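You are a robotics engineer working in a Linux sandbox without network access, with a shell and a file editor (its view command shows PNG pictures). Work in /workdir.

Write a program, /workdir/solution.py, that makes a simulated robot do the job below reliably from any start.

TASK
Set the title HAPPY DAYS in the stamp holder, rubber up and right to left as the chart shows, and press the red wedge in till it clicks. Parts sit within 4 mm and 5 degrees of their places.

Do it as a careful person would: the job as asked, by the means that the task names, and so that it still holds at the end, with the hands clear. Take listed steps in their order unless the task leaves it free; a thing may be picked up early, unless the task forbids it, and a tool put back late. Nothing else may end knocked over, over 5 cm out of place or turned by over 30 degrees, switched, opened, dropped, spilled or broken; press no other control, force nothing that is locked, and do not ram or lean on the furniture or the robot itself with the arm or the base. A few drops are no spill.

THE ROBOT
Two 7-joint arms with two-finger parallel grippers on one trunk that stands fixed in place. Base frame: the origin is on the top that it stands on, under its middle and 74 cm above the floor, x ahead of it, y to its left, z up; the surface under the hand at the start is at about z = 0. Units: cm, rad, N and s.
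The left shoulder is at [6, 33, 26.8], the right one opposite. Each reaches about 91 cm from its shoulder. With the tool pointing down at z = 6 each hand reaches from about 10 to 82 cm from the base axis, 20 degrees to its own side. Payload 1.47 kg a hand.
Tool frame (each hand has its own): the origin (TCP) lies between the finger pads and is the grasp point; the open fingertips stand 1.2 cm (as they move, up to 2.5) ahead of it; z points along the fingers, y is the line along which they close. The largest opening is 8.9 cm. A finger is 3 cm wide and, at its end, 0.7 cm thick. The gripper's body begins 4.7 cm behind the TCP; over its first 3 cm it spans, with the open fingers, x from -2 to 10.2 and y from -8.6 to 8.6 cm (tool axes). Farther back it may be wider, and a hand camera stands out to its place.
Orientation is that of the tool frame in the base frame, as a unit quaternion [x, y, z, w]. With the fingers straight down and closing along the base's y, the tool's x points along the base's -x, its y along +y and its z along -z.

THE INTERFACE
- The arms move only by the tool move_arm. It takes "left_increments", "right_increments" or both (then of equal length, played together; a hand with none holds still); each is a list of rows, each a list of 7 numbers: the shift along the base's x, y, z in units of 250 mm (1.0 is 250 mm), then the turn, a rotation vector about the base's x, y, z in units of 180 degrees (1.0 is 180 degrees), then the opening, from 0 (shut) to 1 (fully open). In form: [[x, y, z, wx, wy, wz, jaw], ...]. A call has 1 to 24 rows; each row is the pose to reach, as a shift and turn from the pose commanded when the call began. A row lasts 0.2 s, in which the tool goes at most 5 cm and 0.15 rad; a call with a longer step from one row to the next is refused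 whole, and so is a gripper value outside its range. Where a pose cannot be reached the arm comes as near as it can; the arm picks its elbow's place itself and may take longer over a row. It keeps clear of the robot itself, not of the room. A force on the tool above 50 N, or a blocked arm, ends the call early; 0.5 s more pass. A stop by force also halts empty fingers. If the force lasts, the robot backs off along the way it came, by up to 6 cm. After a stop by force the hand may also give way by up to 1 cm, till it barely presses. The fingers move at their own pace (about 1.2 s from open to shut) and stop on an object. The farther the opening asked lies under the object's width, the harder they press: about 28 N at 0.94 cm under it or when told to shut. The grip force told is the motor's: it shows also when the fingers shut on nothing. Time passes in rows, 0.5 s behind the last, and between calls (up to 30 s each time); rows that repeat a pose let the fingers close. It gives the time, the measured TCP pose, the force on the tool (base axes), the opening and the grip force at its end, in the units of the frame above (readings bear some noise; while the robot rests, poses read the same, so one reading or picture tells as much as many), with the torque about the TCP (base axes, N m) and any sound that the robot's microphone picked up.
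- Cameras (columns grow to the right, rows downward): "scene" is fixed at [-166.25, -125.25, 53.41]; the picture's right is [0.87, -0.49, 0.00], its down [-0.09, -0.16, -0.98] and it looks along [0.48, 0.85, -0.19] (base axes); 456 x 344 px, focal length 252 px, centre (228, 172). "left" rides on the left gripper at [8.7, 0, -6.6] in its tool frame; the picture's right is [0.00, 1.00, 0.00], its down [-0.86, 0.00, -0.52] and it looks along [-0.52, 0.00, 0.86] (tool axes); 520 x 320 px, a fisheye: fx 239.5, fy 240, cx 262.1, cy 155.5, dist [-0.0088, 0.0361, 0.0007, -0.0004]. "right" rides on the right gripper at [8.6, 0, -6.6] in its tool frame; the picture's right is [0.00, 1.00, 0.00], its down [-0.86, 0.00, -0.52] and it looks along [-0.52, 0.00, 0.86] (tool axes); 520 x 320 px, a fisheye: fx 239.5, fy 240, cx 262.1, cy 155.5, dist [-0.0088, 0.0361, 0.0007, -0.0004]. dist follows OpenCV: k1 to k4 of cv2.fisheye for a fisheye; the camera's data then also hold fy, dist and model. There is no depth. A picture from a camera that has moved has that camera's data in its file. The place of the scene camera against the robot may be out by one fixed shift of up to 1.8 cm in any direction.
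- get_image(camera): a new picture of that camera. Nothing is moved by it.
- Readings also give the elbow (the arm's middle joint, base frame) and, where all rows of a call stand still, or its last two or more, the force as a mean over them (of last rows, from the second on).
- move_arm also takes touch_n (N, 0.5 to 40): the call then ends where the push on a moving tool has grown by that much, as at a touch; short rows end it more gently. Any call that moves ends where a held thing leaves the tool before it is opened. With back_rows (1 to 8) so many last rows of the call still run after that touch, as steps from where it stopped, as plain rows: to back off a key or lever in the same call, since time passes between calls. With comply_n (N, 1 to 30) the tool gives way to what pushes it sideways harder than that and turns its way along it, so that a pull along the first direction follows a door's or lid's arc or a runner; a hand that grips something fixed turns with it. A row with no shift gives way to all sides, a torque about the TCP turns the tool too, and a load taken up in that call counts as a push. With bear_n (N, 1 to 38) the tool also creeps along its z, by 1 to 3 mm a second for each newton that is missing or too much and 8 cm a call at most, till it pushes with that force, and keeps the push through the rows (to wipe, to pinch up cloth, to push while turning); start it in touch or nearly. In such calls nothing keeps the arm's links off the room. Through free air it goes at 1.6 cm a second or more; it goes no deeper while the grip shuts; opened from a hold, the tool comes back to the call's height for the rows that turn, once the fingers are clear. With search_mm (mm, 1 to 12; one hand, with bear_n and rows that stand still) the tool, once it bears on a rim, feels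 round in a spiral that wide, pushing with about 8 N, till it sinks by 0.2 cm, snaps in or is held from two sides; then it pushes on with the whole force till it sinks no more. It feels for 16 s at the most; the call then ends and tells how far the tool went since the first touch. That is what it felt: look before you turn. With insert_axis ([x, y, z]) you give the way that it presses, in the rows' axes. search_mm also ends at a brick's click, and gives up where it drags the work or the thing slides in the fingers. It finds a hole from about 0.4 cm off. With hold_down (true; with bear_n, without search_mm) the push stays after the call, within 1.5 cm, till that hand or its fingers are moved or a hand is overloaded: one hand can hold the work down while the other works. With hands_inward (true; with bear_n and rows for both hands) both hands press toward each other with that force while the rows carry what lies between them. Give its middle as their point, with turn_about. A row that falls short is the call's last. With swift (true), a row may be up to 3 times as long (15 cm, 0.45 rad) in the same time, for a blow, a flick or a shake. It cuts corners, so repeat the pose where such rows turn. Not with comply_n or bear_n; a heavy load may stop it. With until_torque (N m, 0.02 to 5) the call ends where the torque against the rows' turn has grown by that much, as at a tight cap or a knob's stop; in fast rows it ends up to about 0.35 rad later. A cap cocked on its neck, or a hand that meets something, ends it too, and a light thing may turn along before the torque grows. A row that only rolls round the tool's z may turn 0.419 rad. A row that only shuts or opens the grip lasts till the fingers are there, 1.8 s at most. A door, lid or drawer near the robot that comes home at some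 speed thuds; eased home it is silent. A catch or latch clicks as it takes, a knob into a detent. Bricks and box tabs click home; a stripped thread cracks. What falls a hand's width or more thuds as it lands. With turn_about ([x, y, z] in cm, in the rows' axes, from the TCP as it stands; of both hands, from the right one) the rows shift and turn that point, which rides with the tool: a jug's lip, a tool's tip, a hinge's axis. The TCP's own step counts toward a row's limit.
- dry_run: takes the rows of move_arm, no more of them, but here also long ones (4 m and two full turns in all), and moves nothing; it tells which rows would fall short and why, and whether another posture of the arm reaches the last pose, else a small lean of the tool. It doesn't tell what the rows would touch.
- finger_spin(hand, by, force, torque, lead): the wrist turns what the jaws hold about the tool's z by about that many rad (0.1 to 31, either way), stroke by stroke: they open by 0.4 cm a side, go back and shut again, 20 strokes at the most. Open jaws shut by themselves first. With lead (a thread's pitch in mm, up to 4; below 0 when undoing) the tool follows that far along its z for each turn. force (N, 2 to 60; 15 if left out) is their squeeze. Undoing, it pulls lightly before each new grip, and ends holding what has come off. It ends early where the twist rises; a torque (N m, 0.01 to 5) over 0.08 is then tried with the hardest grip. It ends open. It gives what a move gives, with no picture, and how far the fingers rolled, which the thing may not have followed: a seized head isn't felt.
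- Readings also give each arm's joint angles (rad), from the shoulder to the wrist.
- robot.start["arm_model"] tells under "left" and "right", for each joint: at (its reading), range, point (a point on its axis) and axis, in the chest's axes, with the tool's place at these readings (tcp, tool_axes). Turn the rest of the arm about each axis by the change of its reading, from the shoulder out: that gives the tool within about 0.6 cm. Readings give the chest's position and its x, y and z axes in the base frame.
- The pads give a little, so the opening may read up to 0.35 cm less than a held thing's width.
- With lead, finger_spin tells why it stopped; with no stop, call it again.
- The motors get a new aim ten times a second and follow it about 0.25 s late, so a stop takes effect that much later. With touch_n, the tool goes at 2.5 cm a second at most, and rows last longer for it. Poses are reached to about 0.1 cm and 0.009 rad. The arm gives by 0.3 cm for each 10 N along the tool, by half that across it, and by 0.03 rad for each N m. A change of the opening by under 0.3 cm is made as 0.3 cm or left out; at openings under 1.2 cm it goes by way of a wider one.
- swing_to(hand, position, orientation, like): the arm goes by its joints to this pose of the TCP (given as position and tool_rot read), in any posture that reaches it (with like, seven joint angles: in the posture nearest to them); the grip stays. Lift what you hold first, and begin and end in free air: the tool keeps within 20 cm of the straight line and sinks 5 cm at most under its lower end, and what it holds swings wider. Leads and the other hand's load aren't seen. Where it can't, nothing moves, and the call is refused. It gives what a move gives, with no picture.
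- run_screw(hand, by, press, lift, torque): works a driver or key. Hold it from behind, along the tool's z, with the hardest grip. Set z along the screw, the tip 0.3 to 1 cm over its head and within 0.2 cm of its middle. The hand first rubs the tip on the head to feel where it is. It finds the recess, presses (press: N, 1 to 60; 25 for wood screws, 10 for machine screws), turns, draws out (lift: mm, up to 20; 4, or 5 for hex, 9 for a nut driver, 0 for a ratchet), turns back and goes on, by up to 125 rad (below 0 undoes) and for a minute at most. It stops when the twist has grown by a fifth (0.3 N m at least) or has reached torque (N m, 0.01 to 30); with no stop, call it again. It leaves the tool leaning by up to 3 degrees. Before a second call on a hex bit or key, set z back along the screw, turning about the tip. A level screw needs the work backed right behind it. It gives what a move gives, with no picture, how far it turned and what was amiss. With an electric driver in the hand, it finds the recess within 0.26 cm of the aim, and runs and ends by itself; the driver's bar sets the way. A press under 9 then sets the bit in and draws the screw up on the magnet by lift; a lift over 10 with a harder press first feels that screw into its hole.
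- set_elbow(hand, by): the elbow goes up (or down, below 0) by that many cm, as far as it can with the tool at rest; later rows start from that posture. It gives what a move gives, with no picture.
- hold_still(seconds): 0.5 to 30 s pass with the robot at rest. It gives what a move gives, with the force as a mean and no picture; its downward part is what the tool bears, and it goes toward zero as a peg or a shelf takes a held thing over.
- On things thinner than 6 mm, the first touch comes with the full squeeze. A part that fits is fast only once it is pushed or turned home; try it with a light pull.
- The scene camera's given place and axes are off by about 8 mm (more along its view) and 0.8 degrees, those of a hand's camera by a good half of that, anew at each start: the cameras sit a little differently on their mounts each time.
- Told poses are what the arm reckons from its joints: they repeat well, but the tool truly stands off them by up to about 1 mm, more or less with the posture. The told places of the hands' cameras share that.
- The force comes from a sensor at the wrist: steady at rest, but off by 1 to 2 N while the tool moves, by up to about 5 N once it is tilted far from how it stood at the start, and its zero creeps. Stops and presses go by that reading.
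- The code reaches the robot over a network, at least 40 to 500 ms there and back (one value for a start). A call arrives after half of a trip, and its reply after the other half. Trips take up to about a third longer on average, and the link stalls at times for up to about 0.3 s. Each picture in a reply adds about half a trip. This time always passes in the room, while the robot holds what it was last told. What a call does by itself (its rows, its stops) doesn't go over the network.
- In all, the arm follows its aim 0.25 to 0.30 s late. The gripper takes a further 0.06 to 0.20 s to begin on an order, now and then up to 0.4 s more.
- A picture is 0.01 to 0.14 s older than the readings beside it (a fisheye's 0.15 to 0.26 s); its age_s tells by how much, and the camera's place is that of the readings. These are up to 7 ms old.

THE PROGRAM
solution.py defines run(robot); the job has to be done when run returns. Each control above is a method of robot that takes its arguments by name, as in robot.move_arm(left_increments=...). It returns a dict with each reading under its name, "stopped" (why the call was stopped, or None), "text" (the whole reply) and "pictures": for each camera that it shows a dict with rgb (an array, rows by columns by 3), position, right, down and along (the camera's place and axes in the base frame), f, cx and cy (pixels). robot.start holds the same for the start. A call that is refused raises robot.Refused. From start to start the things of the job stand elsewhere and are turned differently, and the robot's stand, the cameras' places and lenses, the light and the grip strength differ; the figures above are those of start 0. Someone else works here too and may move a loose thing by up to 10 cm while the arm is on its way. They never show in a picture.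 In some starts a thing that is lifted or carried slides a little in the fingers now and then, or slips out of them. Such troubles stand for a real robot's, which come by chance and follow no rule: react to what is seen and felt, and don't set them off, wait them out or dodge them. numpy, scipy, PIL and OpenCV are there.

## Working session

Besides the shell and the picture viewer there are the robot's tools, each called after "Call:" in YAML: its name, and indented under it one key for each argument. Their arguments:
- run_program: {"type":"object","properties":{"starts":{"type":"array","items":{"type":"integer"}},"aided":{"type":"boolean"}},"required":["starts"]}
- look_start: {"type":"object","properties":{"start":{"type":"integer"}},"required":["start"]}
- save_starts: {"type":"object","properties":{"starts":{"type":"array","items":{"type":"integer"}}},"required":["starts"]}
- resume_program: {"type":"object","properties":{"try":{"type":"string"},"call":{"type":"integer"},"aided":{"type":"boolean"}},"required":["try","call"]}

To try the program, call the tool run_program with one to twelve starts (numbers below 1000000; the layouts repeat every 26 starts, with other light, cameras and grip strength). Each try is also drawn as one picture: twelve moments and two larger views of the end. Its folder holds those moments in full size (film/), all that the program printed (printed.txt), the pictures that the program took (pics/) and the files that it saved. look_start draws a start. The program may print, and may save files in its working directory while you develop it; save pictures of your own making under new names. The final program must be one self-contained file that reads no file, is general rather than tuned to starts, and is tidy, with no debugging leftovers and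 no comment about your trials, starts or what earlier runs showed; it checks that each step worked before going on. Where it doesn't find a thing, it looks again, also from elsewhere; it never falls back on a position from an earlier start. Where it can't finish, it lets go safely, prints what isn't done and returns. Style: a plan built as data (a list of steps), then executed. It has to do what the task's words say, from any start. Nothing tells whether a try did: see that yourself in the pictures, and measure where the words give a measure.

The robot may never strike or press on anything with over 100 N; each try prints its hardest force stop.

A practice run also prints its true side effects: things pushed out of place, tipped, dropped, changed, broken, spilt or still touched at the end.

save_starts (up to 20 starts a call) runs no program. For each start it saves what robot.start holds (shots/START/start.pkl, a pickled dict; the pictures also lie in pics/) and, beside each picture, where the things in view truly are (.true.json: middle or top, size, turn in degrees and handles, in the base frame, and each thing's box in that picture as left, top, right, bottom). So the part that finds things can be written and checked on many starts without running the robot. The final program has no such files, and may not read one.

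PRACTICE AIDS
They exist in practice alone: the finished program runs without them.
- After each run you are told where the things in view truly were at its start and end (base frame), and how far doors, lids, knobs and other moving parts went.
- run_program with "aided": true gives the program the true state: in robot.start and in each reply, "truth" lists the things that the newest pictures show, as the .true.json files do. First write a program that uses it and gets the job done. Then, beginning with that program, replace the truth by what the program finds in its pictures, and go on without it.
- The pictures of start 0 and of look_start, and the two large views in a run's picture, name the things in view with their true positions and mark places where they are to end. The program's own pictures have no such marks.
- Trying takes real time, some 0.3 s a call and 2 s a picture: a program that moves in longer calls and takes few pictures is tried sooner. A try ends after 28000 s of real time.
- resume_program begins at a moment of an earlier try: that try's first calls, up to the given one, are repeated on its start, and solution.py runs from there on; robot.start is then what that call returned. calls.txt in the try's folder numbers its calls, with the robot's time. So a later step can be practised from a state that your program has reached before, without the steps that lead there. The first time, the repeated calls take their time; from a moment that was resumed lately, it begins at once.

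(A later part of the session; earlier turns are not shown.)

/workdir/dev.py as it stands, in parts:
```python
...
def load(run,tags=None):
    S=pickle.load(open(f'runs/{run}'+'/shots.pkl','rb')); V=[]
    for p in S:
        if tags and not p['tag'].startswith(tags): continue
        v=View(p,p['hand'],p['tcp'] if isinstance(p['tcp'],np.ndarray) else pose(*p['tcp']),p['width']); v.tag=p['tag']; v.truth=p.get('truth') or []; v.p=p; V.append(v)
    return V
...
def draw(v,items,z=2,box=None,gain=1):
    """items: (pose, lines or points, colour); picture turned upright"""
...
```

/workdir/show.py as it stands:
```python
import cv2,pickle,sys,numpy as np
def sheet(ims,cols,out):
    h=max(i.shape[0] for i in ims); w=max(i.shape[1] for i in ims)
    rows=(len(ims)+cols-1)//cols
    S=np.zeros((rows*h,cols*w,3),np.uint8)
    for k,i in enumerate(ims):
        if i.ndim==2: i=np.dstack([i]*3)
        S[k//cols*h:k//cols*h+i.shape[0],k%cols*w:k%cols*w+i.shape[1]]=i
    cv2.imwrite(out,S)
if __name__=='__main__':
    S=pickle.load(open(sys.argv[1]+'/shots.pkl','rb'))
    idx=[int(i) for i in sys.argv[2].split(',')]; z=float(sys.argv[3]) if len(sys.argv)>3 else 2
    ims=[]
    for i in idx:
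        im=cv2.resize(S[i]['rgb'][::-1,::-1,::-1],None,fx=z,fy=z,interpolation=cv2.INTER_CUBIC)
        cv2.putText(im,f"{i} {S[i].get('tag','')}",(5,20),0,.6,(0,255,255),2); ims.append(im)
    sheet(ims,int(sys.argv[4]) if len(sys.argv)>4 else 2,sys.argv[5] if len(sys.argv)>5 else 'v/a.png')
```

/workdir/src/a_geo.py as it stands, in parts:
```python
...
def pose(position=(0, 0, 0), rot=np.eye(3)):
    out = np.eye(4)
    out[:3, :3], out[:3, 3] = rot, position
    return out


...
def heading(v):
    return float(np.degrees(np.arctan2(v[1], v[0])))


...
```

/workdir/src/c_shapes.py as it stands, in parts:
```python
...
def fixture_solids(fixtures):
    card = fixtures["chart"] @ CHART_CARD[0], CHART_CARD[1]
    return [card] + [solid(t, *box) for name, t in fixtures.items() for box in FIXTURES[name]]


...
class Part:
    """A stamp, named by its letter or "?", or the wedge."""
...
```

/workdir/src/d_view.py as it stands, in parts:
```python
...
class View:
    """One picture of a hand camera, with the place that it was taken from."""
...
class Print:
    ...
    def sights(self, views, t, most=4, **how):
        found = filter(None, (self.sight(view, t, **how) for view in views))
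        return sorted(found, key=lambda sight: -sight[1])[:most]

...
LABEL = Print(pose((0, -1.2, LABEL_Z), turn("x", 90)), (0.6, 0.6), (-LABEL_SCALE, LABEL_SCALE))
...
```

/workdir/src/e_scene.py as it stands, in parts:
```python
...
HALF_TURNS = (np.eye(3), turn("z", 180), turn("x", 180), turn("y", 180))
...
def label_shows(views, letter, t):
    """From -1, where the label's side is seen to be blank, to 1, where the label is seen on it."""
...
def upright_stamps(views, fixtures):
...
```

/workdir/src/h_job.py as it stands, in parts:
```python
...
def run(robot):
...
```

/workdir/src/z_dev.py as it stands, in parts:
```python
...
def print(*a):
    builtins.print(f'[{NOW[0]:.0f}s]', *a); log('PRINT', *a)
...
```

```bash
cd /workdir && cat src/d_view.py
```

```text
# ---------------------------------------------------------------- pictures

class View:
    """One picture of a hand camera, with the place that it was taken from."""

    def __init__(self, picture, hand, tool, opening, mount=None):
        self.hand, self.tool, self.opening = hand, tool, opening
        self.rgb = np.asarray(picture["rgb"], np.float32)
        self.focal = np.array([picture["f"], picture.get("fy", picture["f"])], np.float32)
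        self.centre = np.array([picture["cx"], picture["cy"]], np.float32)
        self.dist = [float(k) for k in picture["dist"]] if picture.get("model") == "fisheye" else None
        axes = np.array([picture["right"], picture["down"], picture["along"]]).T
        self.told = pose(picture["position"], Rotation.from_matrix(axes).as_matrix())
        self.screens = []
        self.remount(mount)

    def remount(self, mount):
        """Use a correction of the camera's told place, and mask the gripper out."""
        self.camera = self.told if mount is None else self.told @ mount
        self.eye = self.camera[:3, 3]
        hidden = np.zeros(self.rgb.shape[:2], np.uint8)
        for low, high in finger_boxes(self.opening):
            outline = cv2.convexHull(self.project(apply(self.tool, corners(low, high))))
            cv2.fillConvexPoly(hidden, np.round(outline).astype(np.int32), 1)
        grow = 25 if mount is None else 5
        hidden = cv2.dilate(hidden, np.ones((grow, grow), np.uint8))
        hidden[-16:] = 1
        if self.dist:
            rows, cols = np.indices(hidden.shape)
            hidden[np.hypot(cols - self.centre[0], rows - self.centre[1]) > 1.06 * self.focal[0]] = 1
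        self.clear = 1 - hidden.astype(np.float32)

    def project(self, points, camera=None):
        camera = self.camera if camera is None else camera
        local = ((points - camera[:3, 3]) @ camera[:3, :3]).astype(np.float32)
        if self.dist is None:
            scale = 1 / np.maximum(local[..., 2], 1e-3)
        else:
            radius = np.sqrt(local[..., 0] ** 2 + local[..., 1] ** 2) + 1e-9
            angle = np.arctan2(radius, local[..., 2])
            a2, k = angle * angle, self.dist
            scale = angle * (1 + a2 * (k[0] + a2 * (k[1] + a2 * (k[2] + a2 * k[3])))) / radius
            scale = np.where(angle < 1.5, scale, 9 / radius)
        return local[..., :2] * scale[..., None] * self.focal + self.centre

    def sample(self, image, points):
        pixels = self.project(points)
        flat = pixels.reshape(-1, pixels.shape[-2], 2)
        return cv2.remap(image, flat, None, cv2.INTER_LINEAR).reshape(pixels.shape[:-1] + image.shape[2:])

    def sees(self, points):
        seen = self.sample(self.clear, points) > 0.99
        for frame, half in self.screens:
            seen &= ~pierced(self.eye, points, frame, half)
        return seen

    def zoom(self, point, direction):
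        """Pixels for each cm along a direction at a point."""
        ends = self.project(np.array([point - 0.5 * direction, point + 0.5 * direction]))
        return float(np.linalg.norm(ends[1] - ends[0])) + 1e-6

    @cached_property
    def red(self):
        return cv2.GaussianBlur(self.rgb[..., 0], (0, 0), 0.6)

    @cached_property
    def smooth(self):
        return cv2.GaussianBlur(self.rgb, (0, 0), 0.8)

    @cached_property
    def green(self):
        """1 where the mat shows, 0 elsewhere."""
        r, g, _ = cv2.split(self.smooth)
        return np.clip((g - r) / (g + r + 10) * 12, 0, 1)

    @cached_property
    def crimson(self):
        """1 on the red of the wedge and of the holder's end."""
        r, g, b = cv2.split(self.smooth)
        return np.clip(((r + b - 2 * g) / (r + g + 10) - 0.12) / 0.16, 0, 1) * (r > 1.1 * b)

    @cached_property
    def warm(self):
        """1 on wood and rubber, 0 on the mat and on grey or white things."""
        r, g, b = cv2.split(self.smooth)
        return np.clip((r - np.minimum(g, b)) / (r + 10) * 8, 0, 1) * (1 - self.green)

    @cached_property
    def slopes(self):
        """Products of the colour gradients (xx, xy, yy), without the mat's grid lines."""
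        opened = cv2.morphologyEx(self.smooth, cv2.MORPH_OPEN, np.ones((5, 5), np.uint8))
        mat = cv2.erode(self.green, np.ones((3, 3), np.uint8))[..., None]
        image = np.sqrt(self.smooth + mat * (opened - self.smooth) + 4)
        level = cv2.blur(image, (7, 7)).mean(2, keepdims=True) * (1 + 2 * mat)
        gx, gy = (cv2.Scharr(image, -1, *order) / (16 * level) for order in ((1, 0), (0, 1)))
        return np.dstack([(gx * gx).sum(2), (gx * gy).sum(2), (gy * gy).sum(2)])


class Plan:
    """A level grid over the bench onto which pictures are laid; rows go along x, columns along y."""

    def __init__(self, low, high, step):
        self.low, self.step = np.array(low[:2], float), step
        self.xy = np.stack(np.meshgrid(np.arange(low[0], high[0], step), np.arange(low[1], high[1], step),
                                       indexing="ij"), -1)

    def at(self, z):
        return np.dstack([self.xy, np.broadcast_to(z, self.xy.shape[:2])])

    def disc(self, cm):
        size = 2 * int(round(cm / self.step / 2)) + 1
        return cv2.getStructuringElement(cv2.MORPH_ELLIPSE, (size, size))

    def peaks(self, values, least, apart):
        found = np.argwhere((values >= cv2.dilate(values, self.disc(2 * apart))) & (values > least))
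        return [tuple(p) for p in found[np.argsort(-values[tuple(found.T)])]]


class Edges:
    """Sample points on straight edges of a shape, each with the normals of its two faces."""

    def __init__(self, lines, spacing):
        rows = [(a + (b - a) * (k + 0.5) / n, unit(b - a), first, second)
                for a, b, first, second in np.array(lines, float)
                for n in [max(3, int(np.linalg.norm(b - a) / spacing))] for k in range(n)]
        self.points, self.tangents, self.first, self.second = np.array(rows).transpose(1, 0, 2)

    def traces(self, views, poses):
        """For each view: the samples' pixels, their normals in the picture, weights and faces in sight."""
        points, ahead = carry(poses, self.points), carry(poses, self.points + 0.2 * self.tangents)
        for view in views:
            eye = np.einsum("kji,kj->ki", poses[:, :3, :3], view.eye - poses[:, :3, 3])
            faces = sum((eye @ side.T > (self.points * side).sum(1)).astype(np.int8) for side in (self.first, self.second))
            pixels = view.project(points)
            run = view.project(ahead) - pixels
            length = np.sqrt(run[..., 0] ** 2 + run[..., 1] ** 2) + 1e-6
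            weight = length * (cv2.remap(view.clear, pixels, None, cv2.INTER_LINEAR) > 0.99)
            yield view, pixels, np.dstack([run[..., 1] / length, -run[..., 0] / length]), weight, faces

    def score(self, views, poses):
        """The mean strength (0 to 1) of the picture's edges along these, for each pose."""
        total, count = np.zeros(len(poses)), np.full(len(poses), 1e-6)
        for view, pixels, normals, weight, faces in self.traces(views, poses):
            nx, ny = normals[..., 0], normals[..., 1]
            xx, xy, yy = cv2.split(cv2.remap(view.slopes, pixels, None, cv2.INTER_LINEAR))
            across = np.sqrt(np.maximum(xx * nx * nx + 2 * xy * nx * ny + yy * ny * ny, 0))
            strength = np.maximum(across - np.sqrt(np.maximum(xx + yy - across ** 2, 0)), 0)
            total += (weight * (faces > 0) * strength / (strength + 0.15)).sum(1)
            count += (weight * (faces > 0)).sum(1)
        return total / count

    def red_outline(self, views, poses, width=1.5):
        """How far (0 to 1) the picture is red just inside the shape's outline and not outside it."""
        total, count = np.zeros(len(poses)), np.full(len(poses), 1e-6)
        for view, pixels, normals, weight, faces in self.traces(views, poses):
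            middle = view.project(poses[:, None, :3, 3])
            out = np.float32(width) * normals * np.sign(((pixels - middle) * normals).sum(2, keepdims=True))
            inner, outer = (cv2.remap(view.crimson, at, None, cv2.INTER_LINEAR) for at in (pixels - out, pixels + out))
            total += (weight * (faces == 1) * (inner - outer)).sum(1)
            count += (weight * (faces == 1)).sum(1)
        return total / count


def box_lines(low, high, top_only=False):
    """The edges of a box as (start, end, normal, normal)."""
    lines, ends, axes = [], np.array([low, high], float), np.eye(3)
    for along, (a, b) in enumerate(((1, 2), (0, 2), (0, 1))):
        for side_a, side_b in itertools.product((0, 1), repeat=2):
            if not top_only or (b == 2 and side_b):
                line = ends.copy()
                line[:, a], line[:, b] = ends[side_a, a], ends[side_b, b]
                lines.append((*line, axes[a] * (2 * side_a - 1), axes[b] * (2 * side_b - 1)))
    return lines


def prism_lines(profile, half):
    """The edges of a prism along y over an anticlockwise profile of (x, z) corners."""
    ring = np.insert(np.array(profile, float), 1, 0, axis=1)
    ahead, across = np.roll(ring, -1, 0), np.array([0.0, 1.0, 0.0])
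    normals = unit(np.cross(across, ahead - ring))
    return ([(a - half * across, a + half * across, n, m) for a, n, m in zip(ring, normals, np.roll(normals, 1, 0))]
            + [(a + s * half * across, b + s * half * across, n, s * across) for a, b, n in zip(ring, ahead, normals) for s in (-1, 1)])


STAMP_EDGES = Edges(box_lines(-STAMP / 2, (0.9, 1.2, 1.52)), 0.45)
WEDGE_EDGES = Edges(prism_lines(WEDGE_PROFILE, WEDGE[1] / 2), 0.3)


# ----------------------------------------------------------------- letters

LETTERS = list(OUTLINES)
INK_PX = 40


@lru_cache(maxsize=None)
def ink(letter):
    """The inked part of a rubber face on a canvas 4 cm square; rows go along x, columns along y."""
    canvas = np.zeros((16 * INK_PX, 16 * INK_PX), np.uint8)
    loops = [np.array(loop.split(), float).reshape(-1, 2)[:, ::-1] / 100 for loop in OUTLINES[letter].split("/")]
    cv2.fillPoly(canvas, [np.round((loop + 2) * 4 * INK_PX - 0.5).astype(np.int32) for loop in loops], 1)
    return cv2.resize(canvas.astype(np.float32), None, fx=0.25, fy=0.25, interpolation=cv2.INTER_AREA)


def ink_at(letter, xy, blur):
    soft = ndimage.gaussian_filter(ink(letter), np.multiply(blur, INK_PX))
    return ndimage.map_coordinates(soft, np.moveaxis((xy + 2) * INK_PX - 0.5, -1, 0), order=1)


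class Print:
    """A lettered patch on a stamp, compared with pictures by correlation."""

    def __init__(self, frame, half, stretch):
        self.frame, self.stretch = frame, np.array(stretch)
        self.xy = lattice(*[np.arange(-h, h + 0.01, 0.1) for h in half])
        self.points = apply(frame, np.c_[self.xy, np.zeros(len(self.xy))])
        self.shading = np.linalg.qr(np.c_[np.ones(len(self.xy)), self.xy])[0]

    def plain(self, values):
        return unit(values - values @ self.shading @ self.shading.T)

    @lru_cache(maxsize=None)
    def template(self, letter, blur):
        return self.plain(-ink_at(letter, self.xy / self.stretch, np.abs(blur / self.stretch)))

    def sight(self, view, t, slant=0.3, masked=True):
        """How a view shows the patch of a stamp at t: (view, weight, blur), or None."""
        patch = t @ self.frame
        if unit(view.eye - patch[:3, 3]) @ patch[:3, 2] < slant:
            return None
        if masked and view.sees(apply(t, self.points)).mean() < 0.95:
            return None
        zoom = np.array([view.zoom(patch[:3, 3], patch[:3, k]) for k in (0, 1)])
        if zoom.min() < 3.0:
            return None
        return view, float(zoom.prod()), tuple(np.round(np.hypot(1.0 / zoom, 0.03) * 50) / 50)

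    def sights(self, views, t, most=4, **how):
        found = filter(None, (self.sight(view, t, **how) for view in views))
        return sorted(found, key=lambda sight: -sight[1])[:most]

    def score(self, sights, letter, poses):
        points = carry(poses, self.points)
        total = sum(weight * self.plain(view.sample(view.red, points)) @ self.template(letter, blur)
                    for view, weight, blur in sights)
        return total / sum(sight[1] for sight in sights) if sights else np.zeros(len(poses))


RUBBER = Print(pose((0, 0, FACE_Z)), (0.75, 1.05), (1.0, 1.0))
LABEL = Print(pose((0, -1.2, LABEL_Z), turn("x", 90)), (0.6, 0.6), (-LABEL_SCALE, LABEL_SCALE))
BANK_STEP, BANK_HALF, BANK_YAWS = 0.125, 11, np.arange(0, 360, 10)


@lru_cache(maxsize=None)
def letter_bank():
    """Every letter at every turn as filters for a plan, with the face's outline at each turn."""
    span = np.arange(-BANK_HALF, BANK_HALF + 1) * BANK_STEP
    local = np.array([lattice(span, span) @ turn("z", yaw)[:2, :2] for yaw in BANK_YAWS])
    inside = (np.abs(local) < (0.78, 1.08)).all(2).astype(np.float32)
    filters = np.array([-ink_at(letter, local, (0.11, 0.11)) * inside for letter in LETTERS])
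    filters -= inside * filters.sum(2, keepdims=True) / inside.sum(1, keepdims=True)
    return unit(filters).astype(np.float32), inside


def rubbery(sight, letter, t):
    """Whether a face has the colours of dark ink on pink rubber, unlike wood, shadow or red print."""
    view, _, blur = sight
    colours, shade = view.sample(view.smooth, apply(t, RUBBER.points)) + 1, RUBBER.template(letter, blur)
    pad = np.log(colours[shade >= np.percentile(shade, 70)].mean(0))
    dark = np.log(colours[shade <= np.percentile(shade, 15)].mean(0))
    drop = pad - dark
    return bool(pad @ (1, -2, 1) > -0.02 and dark @ (1, -2, 1) > 0.1 and drop[0] > max(0.2, 0.72 * drop[1]))


def spot_letters(view, height):
    """Rubber faces that look up in one view, taken to lie at a height: (letter, pose, score)."""
    reach = min(1.25 * (view.eye[2] - height), 34.0)
    plan = Plan(view.eye - reach, view.eye + reach, BANK_STEP)
    pixels = view.project(plan.at(height))
    r, g, _ = cv2.split(cv2.remap(view.smooth, pixels, None, cv2.INTER_LINEAR))
    red = cv2.remap(view.red, pixels, None, cv2.INTER_LINEAR)
    usable = cv2.erode(cv2.remap(view.clear, pixels, None, cv2.INTER_LINEAR), plan.disc(1.5)) > 0.99
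    strokes = 1 - (r + 4) / (cv2.morphologyEx(r, cv2.MORPH_CLOSE, plan.disc(1.2)) + 4)
    strokes = cv2.GaussianBlur(strokes * (r > 0.85 * g), (0, 0), 0.45 / BANK_STEP)
    usable &= cv2.GaussianBlur(r - 1.04 * g, (0, 0), 0.4 / BANK_STEP) > 0
    filters, inside = letter_bank()
    slack, side, found = 4, 2 * BANK_HALF + 1, []
    padded = np.pad(red, BANK_HALF + slack, mode="edge")
    for i, j in plan.peaks(strokes * usable, 0.07, 0.9)[:70]:
        window = padded[i:i + side + 2 * slack, j:j + side + 2 * slack]
        cuts = np.lib.stride_tricks.sliding_window_view(window - window.mean(), (side, side)).reshape(-1, side * side).T
        spread = inside @ cuts ** 2 - (inside @ cuts) ** 2 / inside.sum(1, keepdims=True)
        match = filters @ cuts / np.sqrt(np.maximum(spread, 1.0))
        letter, yaw, cut = np.unravel_index(np.argmax(match), match.shape)
        if match[letter, yaw, cut] > 0.72:
            xy = plan.xy[i, j] + (np.array(divmod(cut, 2 * slack + 1)) - slack) * BANK_STEP
            t = pose((*xy, height - FACE_Z), turn("z", BANK_YAWS[yaw]))
            sights = RUBBER.sights([view], t)
            if sights:
                t, value = polish(lambda p: RUBBER.score(sights, LETTERS[letter], p), t, flat_moves(0.06, 4), 3)
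                if value > 0.78 and rubbery(sights[0], LETTERS[letter], t):
                    found.append((LETTERS[letter], t, value))
    return found


def slid_to(view, t, z):
    """The stamp's pose with its middle at height z and its face on the same line of sight."""
    face = t[:3, 3] + FACE_Z * UP
    return shifted(t, (face - view.eye) * (z - t[2, 3]) / (face[2] - view.eye[2]))
```

```bash
cd /workdir && cat src/e_scene.py; cat dev.py
```

```text
# ------------------------------------------------------ finding the stamps

LEVELS = (0.0, MAT_Z)


def letter_tracks(views, within):
    """Sightings (view, letter, pose, score) of upright stamps, grouped by stamp."""
    def gap(a, b):
        return min(np.linalg.norm(slid_to(a[0], a[2], z)[:3, 3] - slid_to(b[0], b[2], z)[:3, 3])
                   for z in np.add(LEVELS, STAMP[2] / 2))

    tracks = []
    seen = [(view, *hit) for view in views for hit in spot_letters(view, MAT_Z + STAMP[2] - 0.4)]
    for hit in sorted(seen, key=lambda hit: -hit[3]):
        same = [track for track in tracks if track[0][1] == hit[1] and gap(track[0], hit) < within]
        if not same:
            tracks.append([hit])
        elif all(hit[0] is not other[0] for other in same[0]):
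            same[0].append(hit)
    return tracks


def fit_mounts(views):
    """How each camera truly sits on its hand, from stamps seen from many sides; None if too few show."""
    tracks = [track for track in letter_tracks(views, 1.7) if len(track) >= 3]
    levels = np.add(LEVELS, STAMP[2] / 2 + FACE_Z)
    places = np.array([track[0][2][:3, 3] + FACE_Z * UP for track in tracks])
    seen = []
    for view in views:
        hits = [(k, hit[2][:3, 3] + FACE_Z * UP) for k, track in enumerate(tracks) for hit in track if hit[0] is view]
        if hits:
            seen.append((view, [k for k, _ in hits], view.project(np.array([p for _, p in hits]))))
    if any(sum(len(ks) >= 2 for view, ks, _ in seen if view.hand == hand) < 4 for hand in HANDS):
        return None

    def mounts(x):
        return {hand: pose(m[:3], rotvec(np.radians(m[3:]))) for hand, m in zip(HANDS, x[:12].reshape(2, 6))}

    def misses(x, heights, firm):
        mount, at = mounts(x), x[12:].reshape(-1, 3)
        off = [(view.project(at[ks], view.told @ mount[view.hand]) - pixels).ravel() / 0.5 for view, ks, pixels in seen]
        return np.concatenate(off + [x[:12] / 0.7, (at[:, 2] - heights) / firm])

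    x = solve(lambda x: misses(x, levels[1], 1.0), np.r_[np.zeros(12), places.ravel()])
    heights = levels[np.abs(x[14::3, None] - levels).argmin(1)]
    x = solve(lambda x: misses(x, heights, 0.04), x)
    LAST['x']=x; LAST['res']=misses(x, heights, 0.04); LAST['tracks']=tracks  #DEV
    return mounts(x)


# ---------------------------------------------------- finding the fixtures

@lru_cache(maxsize=None)
def fixture_edges(name):
    if name == "board":
        return Edges(box_lines((-41.8, -16.3, -1), (41.8, 16.3, 0), top_only=True), 2.0)
    lines = [line for box in FIXTURES[name] for line in box_lines(*box, top_only=True)]
    if name == "chart":
        frame, half = CHART_CARD
        lines += [(*apply(frame, line[:2]), UP, UP) for line in box_lines(-half, half, top_only=True)]
    return Edges(lines, 0.6)


def find_fixtures(views):
    """Poses of the board and of what stands on it, from where the green mat shows; None if one is missing."""
    plan = Plan((-5, -75), (75, 75), 0.2)
    ground = plan.at(MAT_Z)
    green, count = np.zeros((2, *ground.shape[:2]), np.float32)
    for view in views:
        seen = view.sees(ground) & (np.linalg.norm(plan.xy - view.eye[:2], axis=2) < 1.5 * view.eye[2])
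        green += seen * view.sample(view.green, ground)
        count += seen
    green /= np.maximum(count, 1)
    patches = ndimage.label(cv2.morphologyEx(green, cv2.MORPH_OPEN, plan.disc(1.0)) > 0.5)[0]
    sizes = np.bincount(patches.ravel(), minlength=2)[1:]
    if sizes.max() * plan.step ** 2 < 1000:
        return None
    box = cv2.boxPoints(cv2.minAreaRect(plan.xy[patches == 1 + sizes.argmax()].astype(np.float32)))
    side = max(box[1] - box[0], box[2] - box[1], key=np.linalg.norm)
    board = pose((*box.mean(0), MAT_Z), turn("z", heading(-side * np.sign(side[1]))))

    def fitted(name, start):
        return comb(lambda p: fixture_edges(name).score(views, p), start, 0.8, 0.2, (-1.0, 0.0, 1.0))

    found = {"board": fitted("board", board)[0]}
    local = Plan(*FIXTURES["board"][0], plan.step)
    places = apply(found["board"], local.at(0))
    covered = 1 - ndimage.map_coordinates(green, np.moveaxis((places[..., :2] - plan.low) / plan.step, -1, 0), order=1)
    for name in ("holder", "chart", "stand"):
        inner = np.round(np.ptp(np.reshape(FIXTURES[name], (-1, 3)), axis=0)[:2] / plan.step).astype(int) | 1
        sums = [ndimage.uniform_filter(covered, size, mode="constant", cval=0.7) * size.prod() for size in (inner, inner + 12)]
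        contrast = sums[0] / inner.prod() - (sums[1] - sums[0]) / ((inner + 12).prod() - inner.prod())
        fits = [fitted(name, pose(places[peak], found["board"][:3, :3])) for peak in local.peaks(contrast, 0.7 * contrast.max(), 3)[:4]]
        if not fits:
            return None
        found[name] = max(fits, key=lambda fit: fit[1])[0]
    return found


# ------------------------------------------------------- finding the parts

ATTITUDES = (np.eye(3), turn("x", 90), turn("y", 90))
HALF_TURNS = (np.eye(3), turn("z", 180), turn("x", 180), turn("y", 180))


def floors(fixtures, point):
    """The heights on which something near a point may rest."""
    def inside(name, half):
        return float((half - np.abs(apply(inv(fixtures[name]), point)[:2])).min())

    on_board = inside("board", FIXTURES["board"][0][1][:2])
    levels = [(0.0, on_board < 1.5), (MAT_Z, on_board > -1.5), (FLOOR_Z, inside("holder", CHANNEL_HALF) > -1.2),
              (MAT_Z + 0.4, inside("stand", (2, 1.8)) > -0.5)]
    return [z for z, near in levels if near]


def resting(size, point, rot, floor):
    return pose((point[0], point[1], floor + np.abs(rot[2]) @ size / 2), rot)


def nearest_views(views, point, most):
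    ball = point + corners((-1, -1, -0.7), (1, 1, 0.7))
    return sorted((view for view in views if view.sees(ball).mean() > 0.8), key=lambda view: np.linalg.norm(view.eye - point))[:most]


def stamp_score(views, letter, t):
    """A score for poses near t from a stamp's rubber, label and edges."""
    rubber, label, near = RUBBER.sights(views, t), LABEL.sights(views, t, slant=0.45), nearest_views(views, t[:3, 3], 4)
    return lambda poses: (RUBBER.score(rubber, letter, poses) + 0.2 * LABEL.score(label, letter, poses)
                          + 0.6 * STAMP_EDGES.score(near, poses))


def label_shows(views, letter, t):
    """From -1, where the label's side is seen to be blank, to 1, where the label is seen on it."""
    votes = []
    for view, weight, blur in LABEL.sights(views, t, most=3, slant=0.35):
        poses = nudged(t, lattice(*[(-0.1, 0, 0.1)] * 3, [0], [0], [0]))
        match = LABEL.score([(view, weight, blur)], letter, poses)
        values = view.sample(view.red, apply(poses[match.argmax()], LABEL.points))
        depth = values @ LABEL.template(letter, blur) / np.sqrt(len(values)) / (values.mean() + 1)
        votes.append((weight, np.clip(min((match.max() - 0.55) / 0.2, (depth - 0.04) / 0.03), -1, 1)))
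    return sum(weight * vote for weight, vote in votes) / (sum(weight for weight, _ in votes) + 15)


def read_stamp(views, t, turns):
    """The letter and the way round that best explain a block's faces: (match, lead over the next letter, letter, pose)."""
    readings = []
    for flip in turns:
        way = t @ pose(rot=flip)
        sights, poses = RUBBER.sights(views, way), nudged(way, lattice(*[(-0.12, 0, 0.12)] * 2, [0], [0], [0], [0]))
        readings += [(float(RUBBER.score(sights, letter, poses).max()), letter, way) for letter in LETTERS]
    match, letter, way = max(readings, key=lambda reading: reading[0])
    return match, match - max(reading[0] for reading in readings if reading[1] != letter), letter, way


def upright_stamps(views, fixtures):
    found = []
    for track in letter_tracks(views, 0.9):
        view, letter, t, _ = track[0]
        starts = [slid_to(view, t, floor + STAMP[2] / 2) for floor in floors(fixtures, t[:3, 3])]
        t = best(polish(stamp_score(views, letter, start), start, flat_moves(0.06, 3), 4) for start in starts)[0]
        outline = STAMP_EDGES.score(nearest_views(views, t[:3, 3] + UP, 4), t[None])[0]
        if outline < 0.22:
            continue
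        match, _, letter, t = read_stamp(views, t, HALF_TURNS[:2])
        if match > 0.68 and match + outline > 1.05:
            labels = [1.0, -1.0]
            if letter in "HS":
                labels = [label_shows(views, letter, t @ pose(rot=flip)) for flip in HALF_TURNS[:2]]
            sure = max(labels) > 0.45 and np.ptp(labels) > 0.45
            found.append((match + outline, Part(letter, t @ pose(rot=HALF_TURNS[np.argmax(labels)]), sure, checked=sure)))
    return thinned(found)


def best(fits):
    return max(fits, key=lambda fit: fit[1], default=(None, -np.inf))


def overlaps(part, solids):
    core = apply(part.pose, lattice(*[np.linspace(-1, 1, 6)] * 3) * (part.size / 2 - 0.22))
    return distances(core, solids, 0.5).min() < 0


def thinned(scored, kept=()):
    """Parts by falling score, without those that would overlap a better or a kept one."""
    parts = list(kept)
    for _, part in sorted(scored, key=lambda pair: -pair[0]):
        if not overlaps(part, [(other.pose, other.size / 2) for other in parts]):
            parts.append(part)
    return parts[len(kept):]


def laid_out(views, fixtures, plan, layer):
    """Points a little above the bench, and a layer of the pictures there as a mean over the views."""
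    on_board = (np.abs(apply(inv(fixtures["board"]), plan.at(0))[..., :2]) < FIXTURES["board"][0][1][:2]).all(2)
    in_holder = (np.abs(apply(inv(fixtures["holder"]), plan.at(0))[..., :2]) < CHANNEL_HALF).all(2)
    points = plan.at(1.1 + np.where(in_holder, FLOOR_Z + 0.5, MAT_Z * on_board))
    total, count = np.zeros((2, *on_board.shape), np.float32)
    for view in views:
        reach = np.linalg.norm(points - view.eye, axis=2)
        seen = view.sees(points) & (reach < 1.8 * view.eye[2])
        total += seen * layer(view, points, seen) / reach ** 2
        count += seen / reach ** 2
    return points, total / (count + 1e-4)


def rest_fits(score, name, fixtures, point, rots, reach):
    """For each way of lying near a point, the best pose that is clear of the fixtures, with its score."""
    size, solids = Part(name, None).size, fixture_solids(fixtures)
    for rot, floor in itertools.product(rots, floors(fixtures, point)):
        t, value = comb(score, resting(size, point, rot, floor), reach, 0.25, np.arange(0, 180, 12))
        if not overlaps(Part(name, t), solids):
            yield t, value


def leaning(score, t, gain):
    """A resting pose, or a tilted one near it where that scores clearly better."""
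    free, value = polish(score, t, free_moves(0.08, 4), 10)
    tilted = (t[2, :3] @ free[2, :3]) < np.cos(np.radians(6))
    return free if tilted and value > gain * score(t[None])[0] else t


def block_score(views, poses):
    """How much each pose looks like a stamp's block: edges where it has them, and no mat or metal inside."""
    inside = carry(poses, corners(-0.3 * STAMP, 0.3 * STAMP))
    wooden = np.mean([view.sample(view.warm, inside) for view in views], axis=(0, 2))
    return STAMP_EDGES.score(views, poses) * np.minimum(1, 1.15 * wooden)


def stands_out(score, t):
    """What a score loses when the pose slides along the level axis of its own that costs least."""
    slides = [sign * 0.7 * t[:3, axis] for axis in np.argsort(np.abs(t[2, :3]))[:2] for sign in (1, -1)]
    return score(t[None])[0] - score(np.array([shifted(t, by) for by in slides])).reshape(2, 2).mean(1).max()


def end_pinkness(views, t):
    """How much redder, against yellow, a block's rubber end is than its wood."""
    end = apply(t, lattice((-0.5, 0, 0.5), (-0.8, -0.4, 0, 0.4, 0.8), [FACE_Z]))
    top = t[2, :3] * (np.abs(t[2, :3]) @ STAMP / 2)
    wood = apply(t, top + lattice([0], [0], (-0.9, -0.6, -0.3, 0.0, 0.3, 0.6, 0.9)))
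    total, count = 0.0, 15.0
    for view, weight, _ in RUBBER.sights(views, t):
        hue = [np.median(np.log(view.sample(view.smooth, at) + 3) @ (1, -2, 1)) for at in (end, wood)]
        total, count = total + weight * np.clip((hue[0] - hue[1] - 0.06) / 0.12, -1, 1), count + weight
    return total / count


def fallen_stamp(views, t):
    """A block as a part: its rubber end by colour and print, its letter where that can be read."""
    ends = [t @ pose(rot=flip) for flip in HALF_TURNS[::2]]
    pink = [end_pinkness(views, end) for end in ends]
    t = ends[np.argmax(pink)]
    match, lead, letter, way = read_stamp(views, t, HALF_TURNS[:2])
    LAST.setdefault('read',[]).append((np.round(pink,2).tolist(),letter,round(match,2),round(lead,2)))  #DEV
    if match > 0.75 and lead > 0.04:
        return Part(letter, way, not (Part(letter, way).upright and letter in "HS"))
    return Part("?", t, np.ptp(pink) > 0.6)


def fallen_stamps(views, fixtures, known, plan):
    """Blocks of a stamp's size besides the known parts."""
    def busy(view, points, seen):
        slopes = view.sample(view.slopes, points)
        strength = np.sqrt(slopes[..., 0] + slopes[..., 2])
        wooden = cv2.blur(view.sample(view.warm, points), plan.disc(1.5).shape) ** 4
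        return wooden * cv2.blur(strength / (strength + 0.15) * seen, plan.disc(3.2).shape)

    points, hints = laid_out(views, fixtures, plan, busy)
    for part in known:
        hints[np.linalg.norm(plan.xy - part.at[:2], axis=2) < 1.7] = 0
    LAST['busy']=hints  #DEV
    found = []
    for peak in plan.peaks(hints, 0.2, 1.0)[:30]:
        near = nearest_views(views, points[peak], 4)
        if len(near) >= 2:
            t, value = best(rest_fits(lambda p: block_score(near, p), "?", fixtures, points[peak], ATTITUDES, 1.0))
            if t is not None: LAST.setdefault('fall',[]).append((t,value,stands_out(lambda p: block_score(near, p), t),len(near)))  #DEV
            if value > 0.32 and stands_out(lambda p: block_score(near, p), t) > 0.1:
                found.append((value, fallen_stamp(views, leaning(lambda p: block_score(near, p), t, 1.15))))
    return thinned(found, known)


def wedge_score(views):
    return lambda poses: WEDGE_EDGES.red_outline(views, poses) + WEDGE_EDGES.score(views, poses)


def find_wedge(views, fixtures, plan):
    """The wedge in a list, or an empty list."""
    points, hints = laid_out(views, fixtures, plan, lambda view, at, _: cv2.blur(view.sample(view.crimson, at), plan.disc(1.0).shape))
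    hints[(np.abs(apply(inv(fixtures["holder"]), points)[..., :2] - (-10.6, 0)) < (1.1, 2.6)).all(2)] = 0
    rots, fits = [rot @ flip for rot in ATTITUDES for flip in HALF_TURNS[::2]], []
    for peak in plan.peaks(hints, 0.4, 2.0)[:3]:
        near = nearest_views(views, points[peak], 4)
        if len(near) >= 2:
            score = wedge_score(near)
            poses = [leaning(score, t, 1.12) for t, _ in rest_fits(score, "wedge", fixtures, points[peak], rots, 0.75)]
            fits += [(t, score(t[None])[0] + 0.04 * (t[2, 2] > 0.85)) for t in poses]
    t, value = best(fits)
    LAST['wedge']=[round(float(f[1]),2) for f in fits]  #DEV
    if value < 0.7:
        return []
    rival = max([fit[1] for fit in fits if fit[0][:3, 2] @ t[:3, 2] < 0.7], default=0)
    return [Part("wedge", t, value - rival > 0.03)]


def confirmed(view, part):
    """The pose of a resting part if one view shows it about where it is thought to be, else None."""
    lettered = part.upright and part.name in OUTLINES
    if lettered:
        sights = RUBBER.sights([view], part.pose)
        score, least = partial(RUBBER.score, sights, part.name), 0.78
    elif part.name == "wedge":
        score, least = wedge_score([view]), 0.7
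    else:
        score, least = partial(block_score, [view]), 0.25
    t, value = comb(score, part.pose, 0.45, 0.15, (-6.0, 0.0, 6.0))
    log("confirm", part.name, round(value, 2), quiet=True)  #DEV
    if value < least or lettered and read_stamp([view], t, HALF_TURNS[:2])[2] != part.name:
        return None
    return t


def held_pose(view, part):
    """Where a part sits between the fingers, given that it can only have sunk and swivelled there."""
    t = part.pose
    if part.name == "wedge":
        score = wedge_score([view])
    else:
        sights = RUBBER.sights([view], t, masked=False)

        def score(poses):
            return RUBBER.score(sights, part.name, poses) + 0.7 * STAMP_EDGES.score([view], poses)

    across = view.tool[:3, 1]
    twists = np.array([(*-UP, 0, 0, 0), (*across, 0, 0, 0), (0, 0, 0, *np.radians(across))])
    poses = nudged(t, lattice(np.arange(-0.6, 1.3, 0.08), (-0.1, 0, 0.1), np.arange(-30, 31, 5)) @ twists)
    near, far = (polish(score, start, twists * [[0.06], [0.04], [2]]) for start in (t, poses[score(poses).argmax()]))
    t, value = far if far[1] > near[1] + 0.1 else near
    return shifted(t, across * (across @ (part.at - t[:3, 3]))), value
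import pickle,glob,time,json,sys,os
LAST={}
def log(*a,quiet=False):
    if not quiet: print(*a)
for f in ['a_geo','b_kin','c_shapes','c_glyphs','d_view','e_scene','f_plan','g_rig','h_job']:
    if os.path.exists(f'/workdir/src/{f}.py'): exec(compile(open(f'/workdir/src/{f}.py').read(),f'src/{f}.py','exec'))
from show import sheet
np.set_printoptions(precision=2,suppress=True,linewidth=200)
def load(run,tags=None):
    S=pickle.load(open(f'runs/{run}'+'/shots.pkl','rb')); V=[]
    for p in S:
        if tags and not p['tag'].startswith(tags): continue
        v=View(p,p['hand'],p['tcp'] if isinstance(p['tcp'],np.ndarray) else pose(*p['tcp']),p['width']); v.tag=p['tag']; v.truth=p.get('truth') or []; v.p=p; V.append(v)
    return V
def short(n): return {'star stamp':'*','red wedge':'wedge'}.get(n) or (n.split()[1].upper() if n.startswith('letter') else n)
def rect(v,T,w,h,s):
    u,y=np.meshgrid((np.arange(int(w*s))+.5)/s-w/2,h/2-(np.arange(int(h*s))+.5)/s)
    uv=v.project(apply(T,np.stack([u,y,0*u],-1)))
    return cv2.remap(v.rgb,uv,None,cv2.INTER_CUBIC)
def u8(a): return np.clip(a,0,255).astype(np.uint8)[...,::-1].copy()
def truth(V):
    T={}
    for v in V:
        for t in v.truth: T[(t['name'],tuple(t['centre']))]=t
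    return list(T.values())
def calib(run,fresh=False):
    V=load(run); f=f'cache/{run}.pkl'
    if os.path.exists(f) and not fresh: M=pickle.load(open(f,'rb'))
    else:
        M=fit_mounts([v for v in V if v.tag=='ov']); pickle.dump(M,open(f,'wb'))
    for v in V: v.remount(M[v.hand])
    return V,M
RUNS=['013_start%d'%k for k in (2,4,5,6,7,9,10,13,15,16,22,25)]
def gridded(a,w,h,s,every=1):
    a=u8(a)
    for k in range(-int(w/2),int(w/2)+1,every):
        x=int((k+w/2)*s); cv2.line(a,(x,0),(x,8),(0,255,255),1); cv2.putText(a,str(k),(x-6,20),0,.35,(0,255,255),1)
    for k in range(-int(h/2),int(h/2)+1,every):
        y=int((h/2-k)*s); cv2.line(a,(0,y),(8,y),(0,255,255),1); cv2.putText(a,str(k),(10,y+4),0,.35,(0,255,255),1)
    return a
def draw(v,items,z=2,box=None,gain=1):
    """items: (pose, lines or points, colour); picture turned upright"""
    im=cv2.resize(u8(v.rgb*gain),None,fx=z,fy=z,interpolation=cv2.INTER_CUBIC)
    for T,lines,col in items:
        if isinstance(lines,np.ndarray) and lines.ndim==2:
            for p in (v.project(apply(T,lines))+.5)*z-.5: cv2.circle(im,(int(round(p[0])),int(round(p[1]))),1,col,-1)
        else:
            for l in lines:
                p=(v.project(apply(T,np.linspace(l[0],l[1],12)))+.5)*z-.5
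                cv2.polylines(im,[np.round(p*16).astype(np.int32)],False,col,1,cv2.LINE_AA,4)
    if box is not None:
        c=(v.project(np.array([box[0]],float))[0]+.5)*z
        im=cv2.getRectSubPix(im,(box[1],box[2]),(float(round(c[0])),float(round(c[1]))))
    return im[::-1,::-1].copy()
def scene(r):
    V,M=calib(r); f=f'cache/{r}_fix.pkl'
    if not os.path.exists(f): pickle.dump(find_fixtures([v for v in V if v.tag=='ov']),open(f,'wb'))
    F=pickle.load(open(f,'rb'))
    for v in V: v.screens=[(F['chart']@CHART_CARD[0],CHART_CARD[1])]
    return V,F
def near_truth(T,p,name=None):
    c=[t for t in T if (short(t['name']) in OUTLINES or t['name']=='red wedge') and name in (None,short(t['name']))]
    t=min(c,key=lambda t:np.linalg.norm(p-t['centre'])) if c else None
    return t if t and np.linalg.norm(p-t['centre'])<1.2 else None
wrap=lambda a,m=360:(a+m/2)%m-m/2
ALL=RUNS+['010_start70','009_start44','006_start0']
def arms():
    st=pickle.load(open('shots/0/start.pkl','rb'))
    return {h:Arm(st['arm_model'][h],pose(st['chest position'],np.array(st['chest axes']).T)) for h in HANDS}
def layout(k,end=1):
    import tab
    return bench_of(tab.things(k),end)
def bench_of(T,end=1):
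    b=Bench(arms()); off={'green project board':(0,0),'stamp holder':(-6.5,0),'stamp chart':(11.5,0),'wedge stand':(3,26.5)}
    c=[np.array(t['centre'][:2])-off[t['name']] for t in T if t['name'] in off][0]
    b.fixtures={n.split()[-1]:pose((*(c+o),1.4),turn('z',-90)) for n,o in off.items()}
    for t in T:
        n=short(t['name'])
        if n in OUTLINES or n=='wedge':
            R=turn('z',t['yaw']); z=np.mean(t['foot_top_z'])
            if t['tilt']>45:
                h=t['foot_top_z'][1]-t['foot_top_z'][0]
                R=R@(turn('x',90) if h>2.1 else turn('y',90))
                if R[0,2]*end>0: R=turn('z',180)@R
            b.parts.append(Part(n,pose((*t['centre'][:2],z),R)))
    return b
```

```bash
cd /workdir && grep -v '^   \.' runs/014_start1/log.txt | cut -c1-330 | head -60
```

```text
[0s #-1] STEP find the holder and the parts
[53s #11] bench [('wedge', [45.1, 27.2, 3.0], 0), ('A', [27.2, 24.8, 3.0], 1), ('O', [32.4, -23.9, 3.0], 1), ('Y', [34.9, 33.4, 3.0], 1), ('*', [41.4, 24.0, 3.0], 1), ('H', [33.7, 24.5, 3.0], 1), ('Y', [28.5, -30.0, 3.0], 1), ('P', [32.4, -18.4, 3.0], 1), ('V', [25.4, 30.0, 3.0], 1), ('A', [24.7, -10.2, 3.0], 1), ('B', [32.4, 19
[53s #11] STEP set H as number 1
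[53s #11] PICK H right [33.72 24.52  3.05] w 2.4 open 3.6 pitch 0 goal [30.4 -5.2  4.2]
[63s #12] hover [-0.02  0.02  0.  ] -0.5 [('TRUE', 'letter h stamp', [0.1, -0.05, -0.05], -180, 0)]
[71s #13] held [-0.    0.   -0.06] 2.6 1.23 [('TRUE', 'letter h stamp', [-0.02, -0.21, 0.0], -180, 0)]
[76s #13] lowered 0.08
[83s #14] after [0.02 0.02 0.  ] [('TRUE', 'letter h stamp', [-0.03, -0.09, 0.0], -180, 0)]
[83s #14] STEP set A as number 2
[83s #14] PICK A right [27.23 24.79  3.05] w 2.4 open 3.6 pitch 0 goal [30.4 -3.4  4.2]
[87s #15] hover [0.04 0.06 0.  ] 0.1 [('TRUE', 'letter a stamp', [0.03, -0.05, -0.05], 0, 0)]
[95s #16] held [-0.    0.    0.04] -0.8 1.13 [('TRUE', 'letter a stamp', [-0.0, -0.16, -0.07], 0, 0)]
[100s #16] lowered 0.08
[107s #17] after [-0.01  0.09  0.  ] [('TRUE', 'letter a stamp', [0.07, -0.09, 0.0], 0, 0)]
[107s #17] STEP set P as number 3
[107s #17] PICK P right [ 32.37 -18.43   3.05] w 2.4 open 3.6 pitch 0 goal [30.4 -1.6  4.2]
[110s #18] hover [0.13 0.03 0.  ] 0.0 [('TRUE', 'letter p stamp', [0.0, -0.1, -0.05], 0, 0)]
[118s #19] held [ 0.    0.   -0.03] -0.8 1.22 [('TRUE', 'letter p stamp', [-0.03, -0.07, -0.09], 1, 0)]
[124s #19] lowered 0.13
[130s #20] after [0.   0.08 0.  ] [('TRUE', 'letter p stamp', [0.07, -0.09, 0.0], 0, 0)]
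[130s #20] STEP set P as number 4
[130s #20] PICK P right [15.72 22.19  1.65] w 2.4 open 3.6 pitch 0 goal [30.4  0.2  4.2]
[132s #20] refused 0 False it found no way there; nothing moved
[138s #20] refused 0 True it found no way there; nothing moved
[139s #20] refused 13 False it found no way there; nothing moved
[141s #20] refused 13 True it found no way there; nothing moved
[142s #20] refused 17 False it found no way there; nothing moved
[144s #20] refused 17 True it found no way there; nothing moved
[146s #20] refused 21 False it found no way there; nothing moved
[148s #20] refused 21 True it found no way there; nothing moved
[149s #20] refused 26 False it found no way there; nothing moved
[151s #20] refused 26 True it found no way there; nothing moved
[152s #20] refused 32 False it found no way there; nothing moved
[154s #20] refused 32 True it found no way there; nothing moved
[154s #20] PRINT P: no clear way for the arm
[154s #20] PICK P right [15.72 22.19  1.65] w 1.8 open 3.0 pitch 12 goal [30.4 25.1  3. ]
[165s #21] hover [0.06 0.08 0.  ] 0.5 [('TRUE', 'letter p stamp', [0.02, -0.07, -0.05], 0, 0)]
[173s #22] held [-0.    0.   -0.07] -0.6 1.3 [('TRUE', 'letter p stamp', [0.02, 0.09, 0.07], 0, 0)]
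[190s #24] noted [('P', [30.51, 25.15, 3.05], 116, 1.0, 1, 1)]  []
[190s #24] PICK P right [30.51 25.15  3.05] w 2.4 open 3.6 pitch 0 goal [30.4  0.2  4.2]
[198s #25] hover [-0.02 -0.11  0.  ] 0.0 [('TRUE', 'letter p stamp', [-0.08, 0.15, -0.05], -1, 0)]
[207s #26] held [ 0.    0.   -0.42] -2.0 1.13 [('TRUE', 'letter p stamp', [-0.04, -0.04, -0.34], 0, 2)]
[213s #26] lowered 0.04
[220s #27] after [-0.27  0.1   0.  ] [('TRUE', 'letter p stamp', [0.07, 0.21, 0.0], 0, 0)]
[220s #27] STEP set Y as number 5
[220s #27] PICK Y left [34.92 33.35  3.05] w 2.4 open 3.6 pitch 0 goal [30.4  2.   4.2]
[237s #28] hover [-0.08 -0.06  0.  ] -1.3 [('TRUE', 'letter y stamp', [0.16, 0.01, -0.05], 0, 0)]
[245s #29] held [0.   0.   0.03] -1.1 1.12 [('TRUE', 'letter y stamp', [-0.0, -0.08, -0.13], 0, 0)]
[250s #29] lowered 0.15
[257s #30] after [ 0.11 -0.03  0.  ] [('TRUE', 'letter y stamp', [0.07, -0.09, 0.0], 0, 0)]
[257s #30] STEP set * as number 6
[257s #30] PICK * left [41.42 24.04  3.05] w 2.4 open 3.6 pitch 0 goal [30.4  3.8  4.2]
[264s #31] hover [ 0.1  -0.06  0.  ] -0.1 [('TRUE', 'star stamp', [-0.02, 0.02, -0.05], 0, 0)]
[275s #32] held [ 0.   -0.   -0.35] 0.8 1.16 [('TRUE', 'star stamp', [-0.02, 0.02, -0.4], 0, 1)]
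[280s #32] lowered 0.05
[287s #33] after [ 0.08 -0.14  0.  ] [('TRUE', 'star stamp', [-0.03, -0.09, 0.0], 0, 0)]
[287s #33] STEP set D as number 7
[287s #33] PICK D left [ 36.18 -11.83   3.05] w 2.4 open 3.6 pitch 0 goal [30.4  5.6  4.2]
[294s #34] hover [ 0.15 -0.06  0.  ] -0.6 [('TRUE', 'letter d stamp', [-0.03, -0.01, -0.05], 0, 0)]
[304s #35] held [-0.    0.    0.11] 0.5 1.09 [('TRUE', 'letter d stamp', [-0.04, 0.01, 0.07], 0, 0)]
```

```bash
cd /workdir && cat >> dev.py <<'EOF'
def rload(run):
    """new-style run.pkl -> views, fixtures"""
    D=pickle.load(open(f'runs/{run}/run.pkl','rb')); V=[]
    for k,p in enumerate(D['shots']):
        p['rgb']=cv2.imdecode(p['png'],cv2.IMREAD_COLOR)
        v=View(p,p['hand'],p['tcp'],p['width'],D['mounts'].get(p['hand'])); v.tag=p['tag']; v.truth=p.get('truth') or []; v.p=p; v.k=k
        if D['fixtures']: v.screens=fixture_solids(D['fixtures'])[:1]
        V.append(v)
    return V,D['fixtures']
def parts_at(v): return [Part(*q[:4]) for q in v.p['parts']]
EOF
cat > t20.py <<'EOF'
from dev import *
V,F=rload('014_start1')
ov=V[:12]
P=upright_stamps(ov,F)
ims=[]
for p in P:
    if p.name in 'HS':
        print(p.name,p.at,heading(p.pose[:3,0]),p.sure)
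        for flip in HALF_TURNS[:2]:
            t=p.pose@pose(rot=flip)
            print(label_shows(ov,p.name,t))
            for v,w,b in LABEL.sights(ov,t,most=3,slant=.35):
                print('  ',v.k,round(w,1),b)
                ims.append(draw(v,[(t,LABEL.points[::6],(0,255,255))],6,(t[:3,3],300,300)))
cv2.imwrite('o.png',np.hstack(ims[:5]) if len(ims)<=5 else np.vstack([np.hstack((ims+[ims[0]*0]*5)[k:k+5]) for k in range(0,len(ims),5)]))
EOF
python3 t20.py; grep -v '^   \.' runs/014_start7/log.txt | cut -c1-300 | head -30
```

```text
H [33.72 24.52  3.05] -45.62715793076154 True
0.7859906731482039
   5 29.2 (np.float64(0.14), np.float64(0.24))
   11 25.9 (np.float64(0.18), np.float64(0.24))
0.0
S [ 18.29 -16.74   1.65] 159.7529715192864 False
0.8262672000108691
   5 28.3 (np.float64(0.14), np.float64(0.26))
   2 22.0 (np.float64(0.2), np.float64(0.24))
   1 21.0 (np.float64(0.2), np.float64(0.24))
0.5903180024363467
   6 21.6 (np.float64(0.18), np.float64(0.28))
[0s #-1] STEP find the holder and the parts
[65s #11] bench [('wedge', [44.0, 25.7, 2.8], 1), ('Y', [33.7, 24.4, 3.0], 1), ('P', [32.4, -28.5, 3.0], 1), ('R', [39.4, -26.0, 3.0], 1), ('V', [25.5, 20.0, 3.0], 1), ('A', [23.9, -22.0, 3.0], 1), ('H', [34.1, 13.0, 3.0], 0), ('Y', [23.6, -35.7, 3.0], 1), ('D', [36.9, -21.0, 3.0], 1), ('*', [39.9, 
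[65s #11] STEP set H as number 1
[84s #13] noted [('B', [32.41, 9.08, 3.05], -86, 1.0, 1, 1), ('H', [34.04, 13.03, 3.05], 171, 1.0, 0, 1)] [([-0.51, 0.0], 'H', 0.0, 0.0), ([-0.68, 0.0], 'H', 0.0, 0.0), ([0.0, -0.34], 'H', 0.0, 0.0)] []
[84s #13] PICK H right [34.04 13.03  3.05] w 1.8 open 3.0 pitch 0 goal [34.5 15.   3. ]
[89s #14] hover [-0.02  0.08  0.  ] 2.0 [('TRUE', 'letter h stamp', [0.08, -0.11, -0.05], -179, 0)]
[97s #15] held [-0.    0.    0.11] -0.5 1.21 [('TRUE', 'letter h stamp', [-0.03, -0.06, -0.01], 180, 0)]
[116s #17] noted [('H', [34.4, 14.99, 3.05], -11, 1.0, 0, 1)]  []
[116s #17] PICK H right [34.4  14.99  3.05] w 1.8 open 3.0 pitch 0 goal [34.5 15.   3. ]
[125s #18] hover [ 0.07 -0.07  0.  ] 1.7 [('TRUE', 'letter h stamp', [0.03, 0.07, -0.05], 0, 0)]
[133s #19] held [ 0.   -0.    0.13] -0.5 1.12 [('TRUE', 'letter h stamp', [0.06, 0.05, 0.02], 1, 0)]
[152s #21] noted [('H', [34.45, 14.98, 3.05], 167, 1.0, 0, 1)]  []
[152s #21] PICK H right [34.45 14.98  3.05] w 1.8 open 3.0 pitch 0 goal [34.5 15.   3. ]
[160s #22] hover [-0.05  0.11  0.  ] 1.8 [('TRUE', 'letter h stamp', [0.1, -0.1, -0.05], 180, 0)]
[168s #23] held [-0.    0.   -0.01] 1.0 1.24 [('TRUE', 'letter h stamp', [0.01, -0.08, -0.04], 180, 0)]
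[188s #25] noted [('H', [34.36, 14.87, 3.05], -13, 1.0, 0, 1)]  []
[188s #25] PICK H right [34.36 14.87  3.05] w 1.8 open 3.0 pitch 0 goal [34.5 15.   3. ]
[196s #26] hover [ 0.03 -0.08  0.  ] 1.3 [('TRUE', 'letter h stamp', [0.01, 0.01, -0.05], 0, 0)]
[204s #27] held [-0.    0.   -0.09] 1.5 1.13 [('TRUE', 'letter h stamp', [-0.01, 0.12, -0.04], 0, 1)]
[223s #29] noted [('H', [34.32, 15.06, 3.05], 165, 1.0, 0, 1)]  []
[223s #29] PICK H right [34.32 15.06  3.05] w 1.8 open 3.0 pitch 0 goal [34.5 15.   3. ]
[231s #30] hover [-0.01  0.1   0.  ] 1.9 [('TRUE', 'letter h stamp', [0.09, -0.06, -0.05], -180, 0)]
[239s #31] held [-0.    0.    0.02] 0.8 1.27 [('TRUE', 'letter h stamp', [-0.02, -0.12, 0.03], 180, 1)]
[259s #33] noted [('H', [34.4, 14.84, 3.05], -16, 1.0, 0, 1)]  []
[259s #33] PICK H right [34.4  14.84  3.05] w 1.8 open 3.0 pitch 0 goal [34.5 15.   3. ]
[267s #34] hover [ 0.04 -0.05  0.  ] 1.5 [('TRUE', 'letter h stamp', [0.06, 0.01, -0.05], 0, 0)]
[275s #35] held [ 0.   -0.   -0.13] 2.2 1.11 [('TRUE', 'letter h stamp', [0.02, 0.06, -0.09], 0, 0)]
[294s #37] noted [('H', [34.42, 15.14, 3.05], 162, 1.0, 0, 1)]  []
[294s #37] PICK H right [34.42 15.14  3.05] w 1.8 open 3.0 pitch 0 goal [34.5 15.   3. ]
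[303s #38] hover [-0.    0.08  0.  ] 2.0 [('TRUE', 'letter h stamp', [0.08, -0.12, -0.05], -180, 0)]
```

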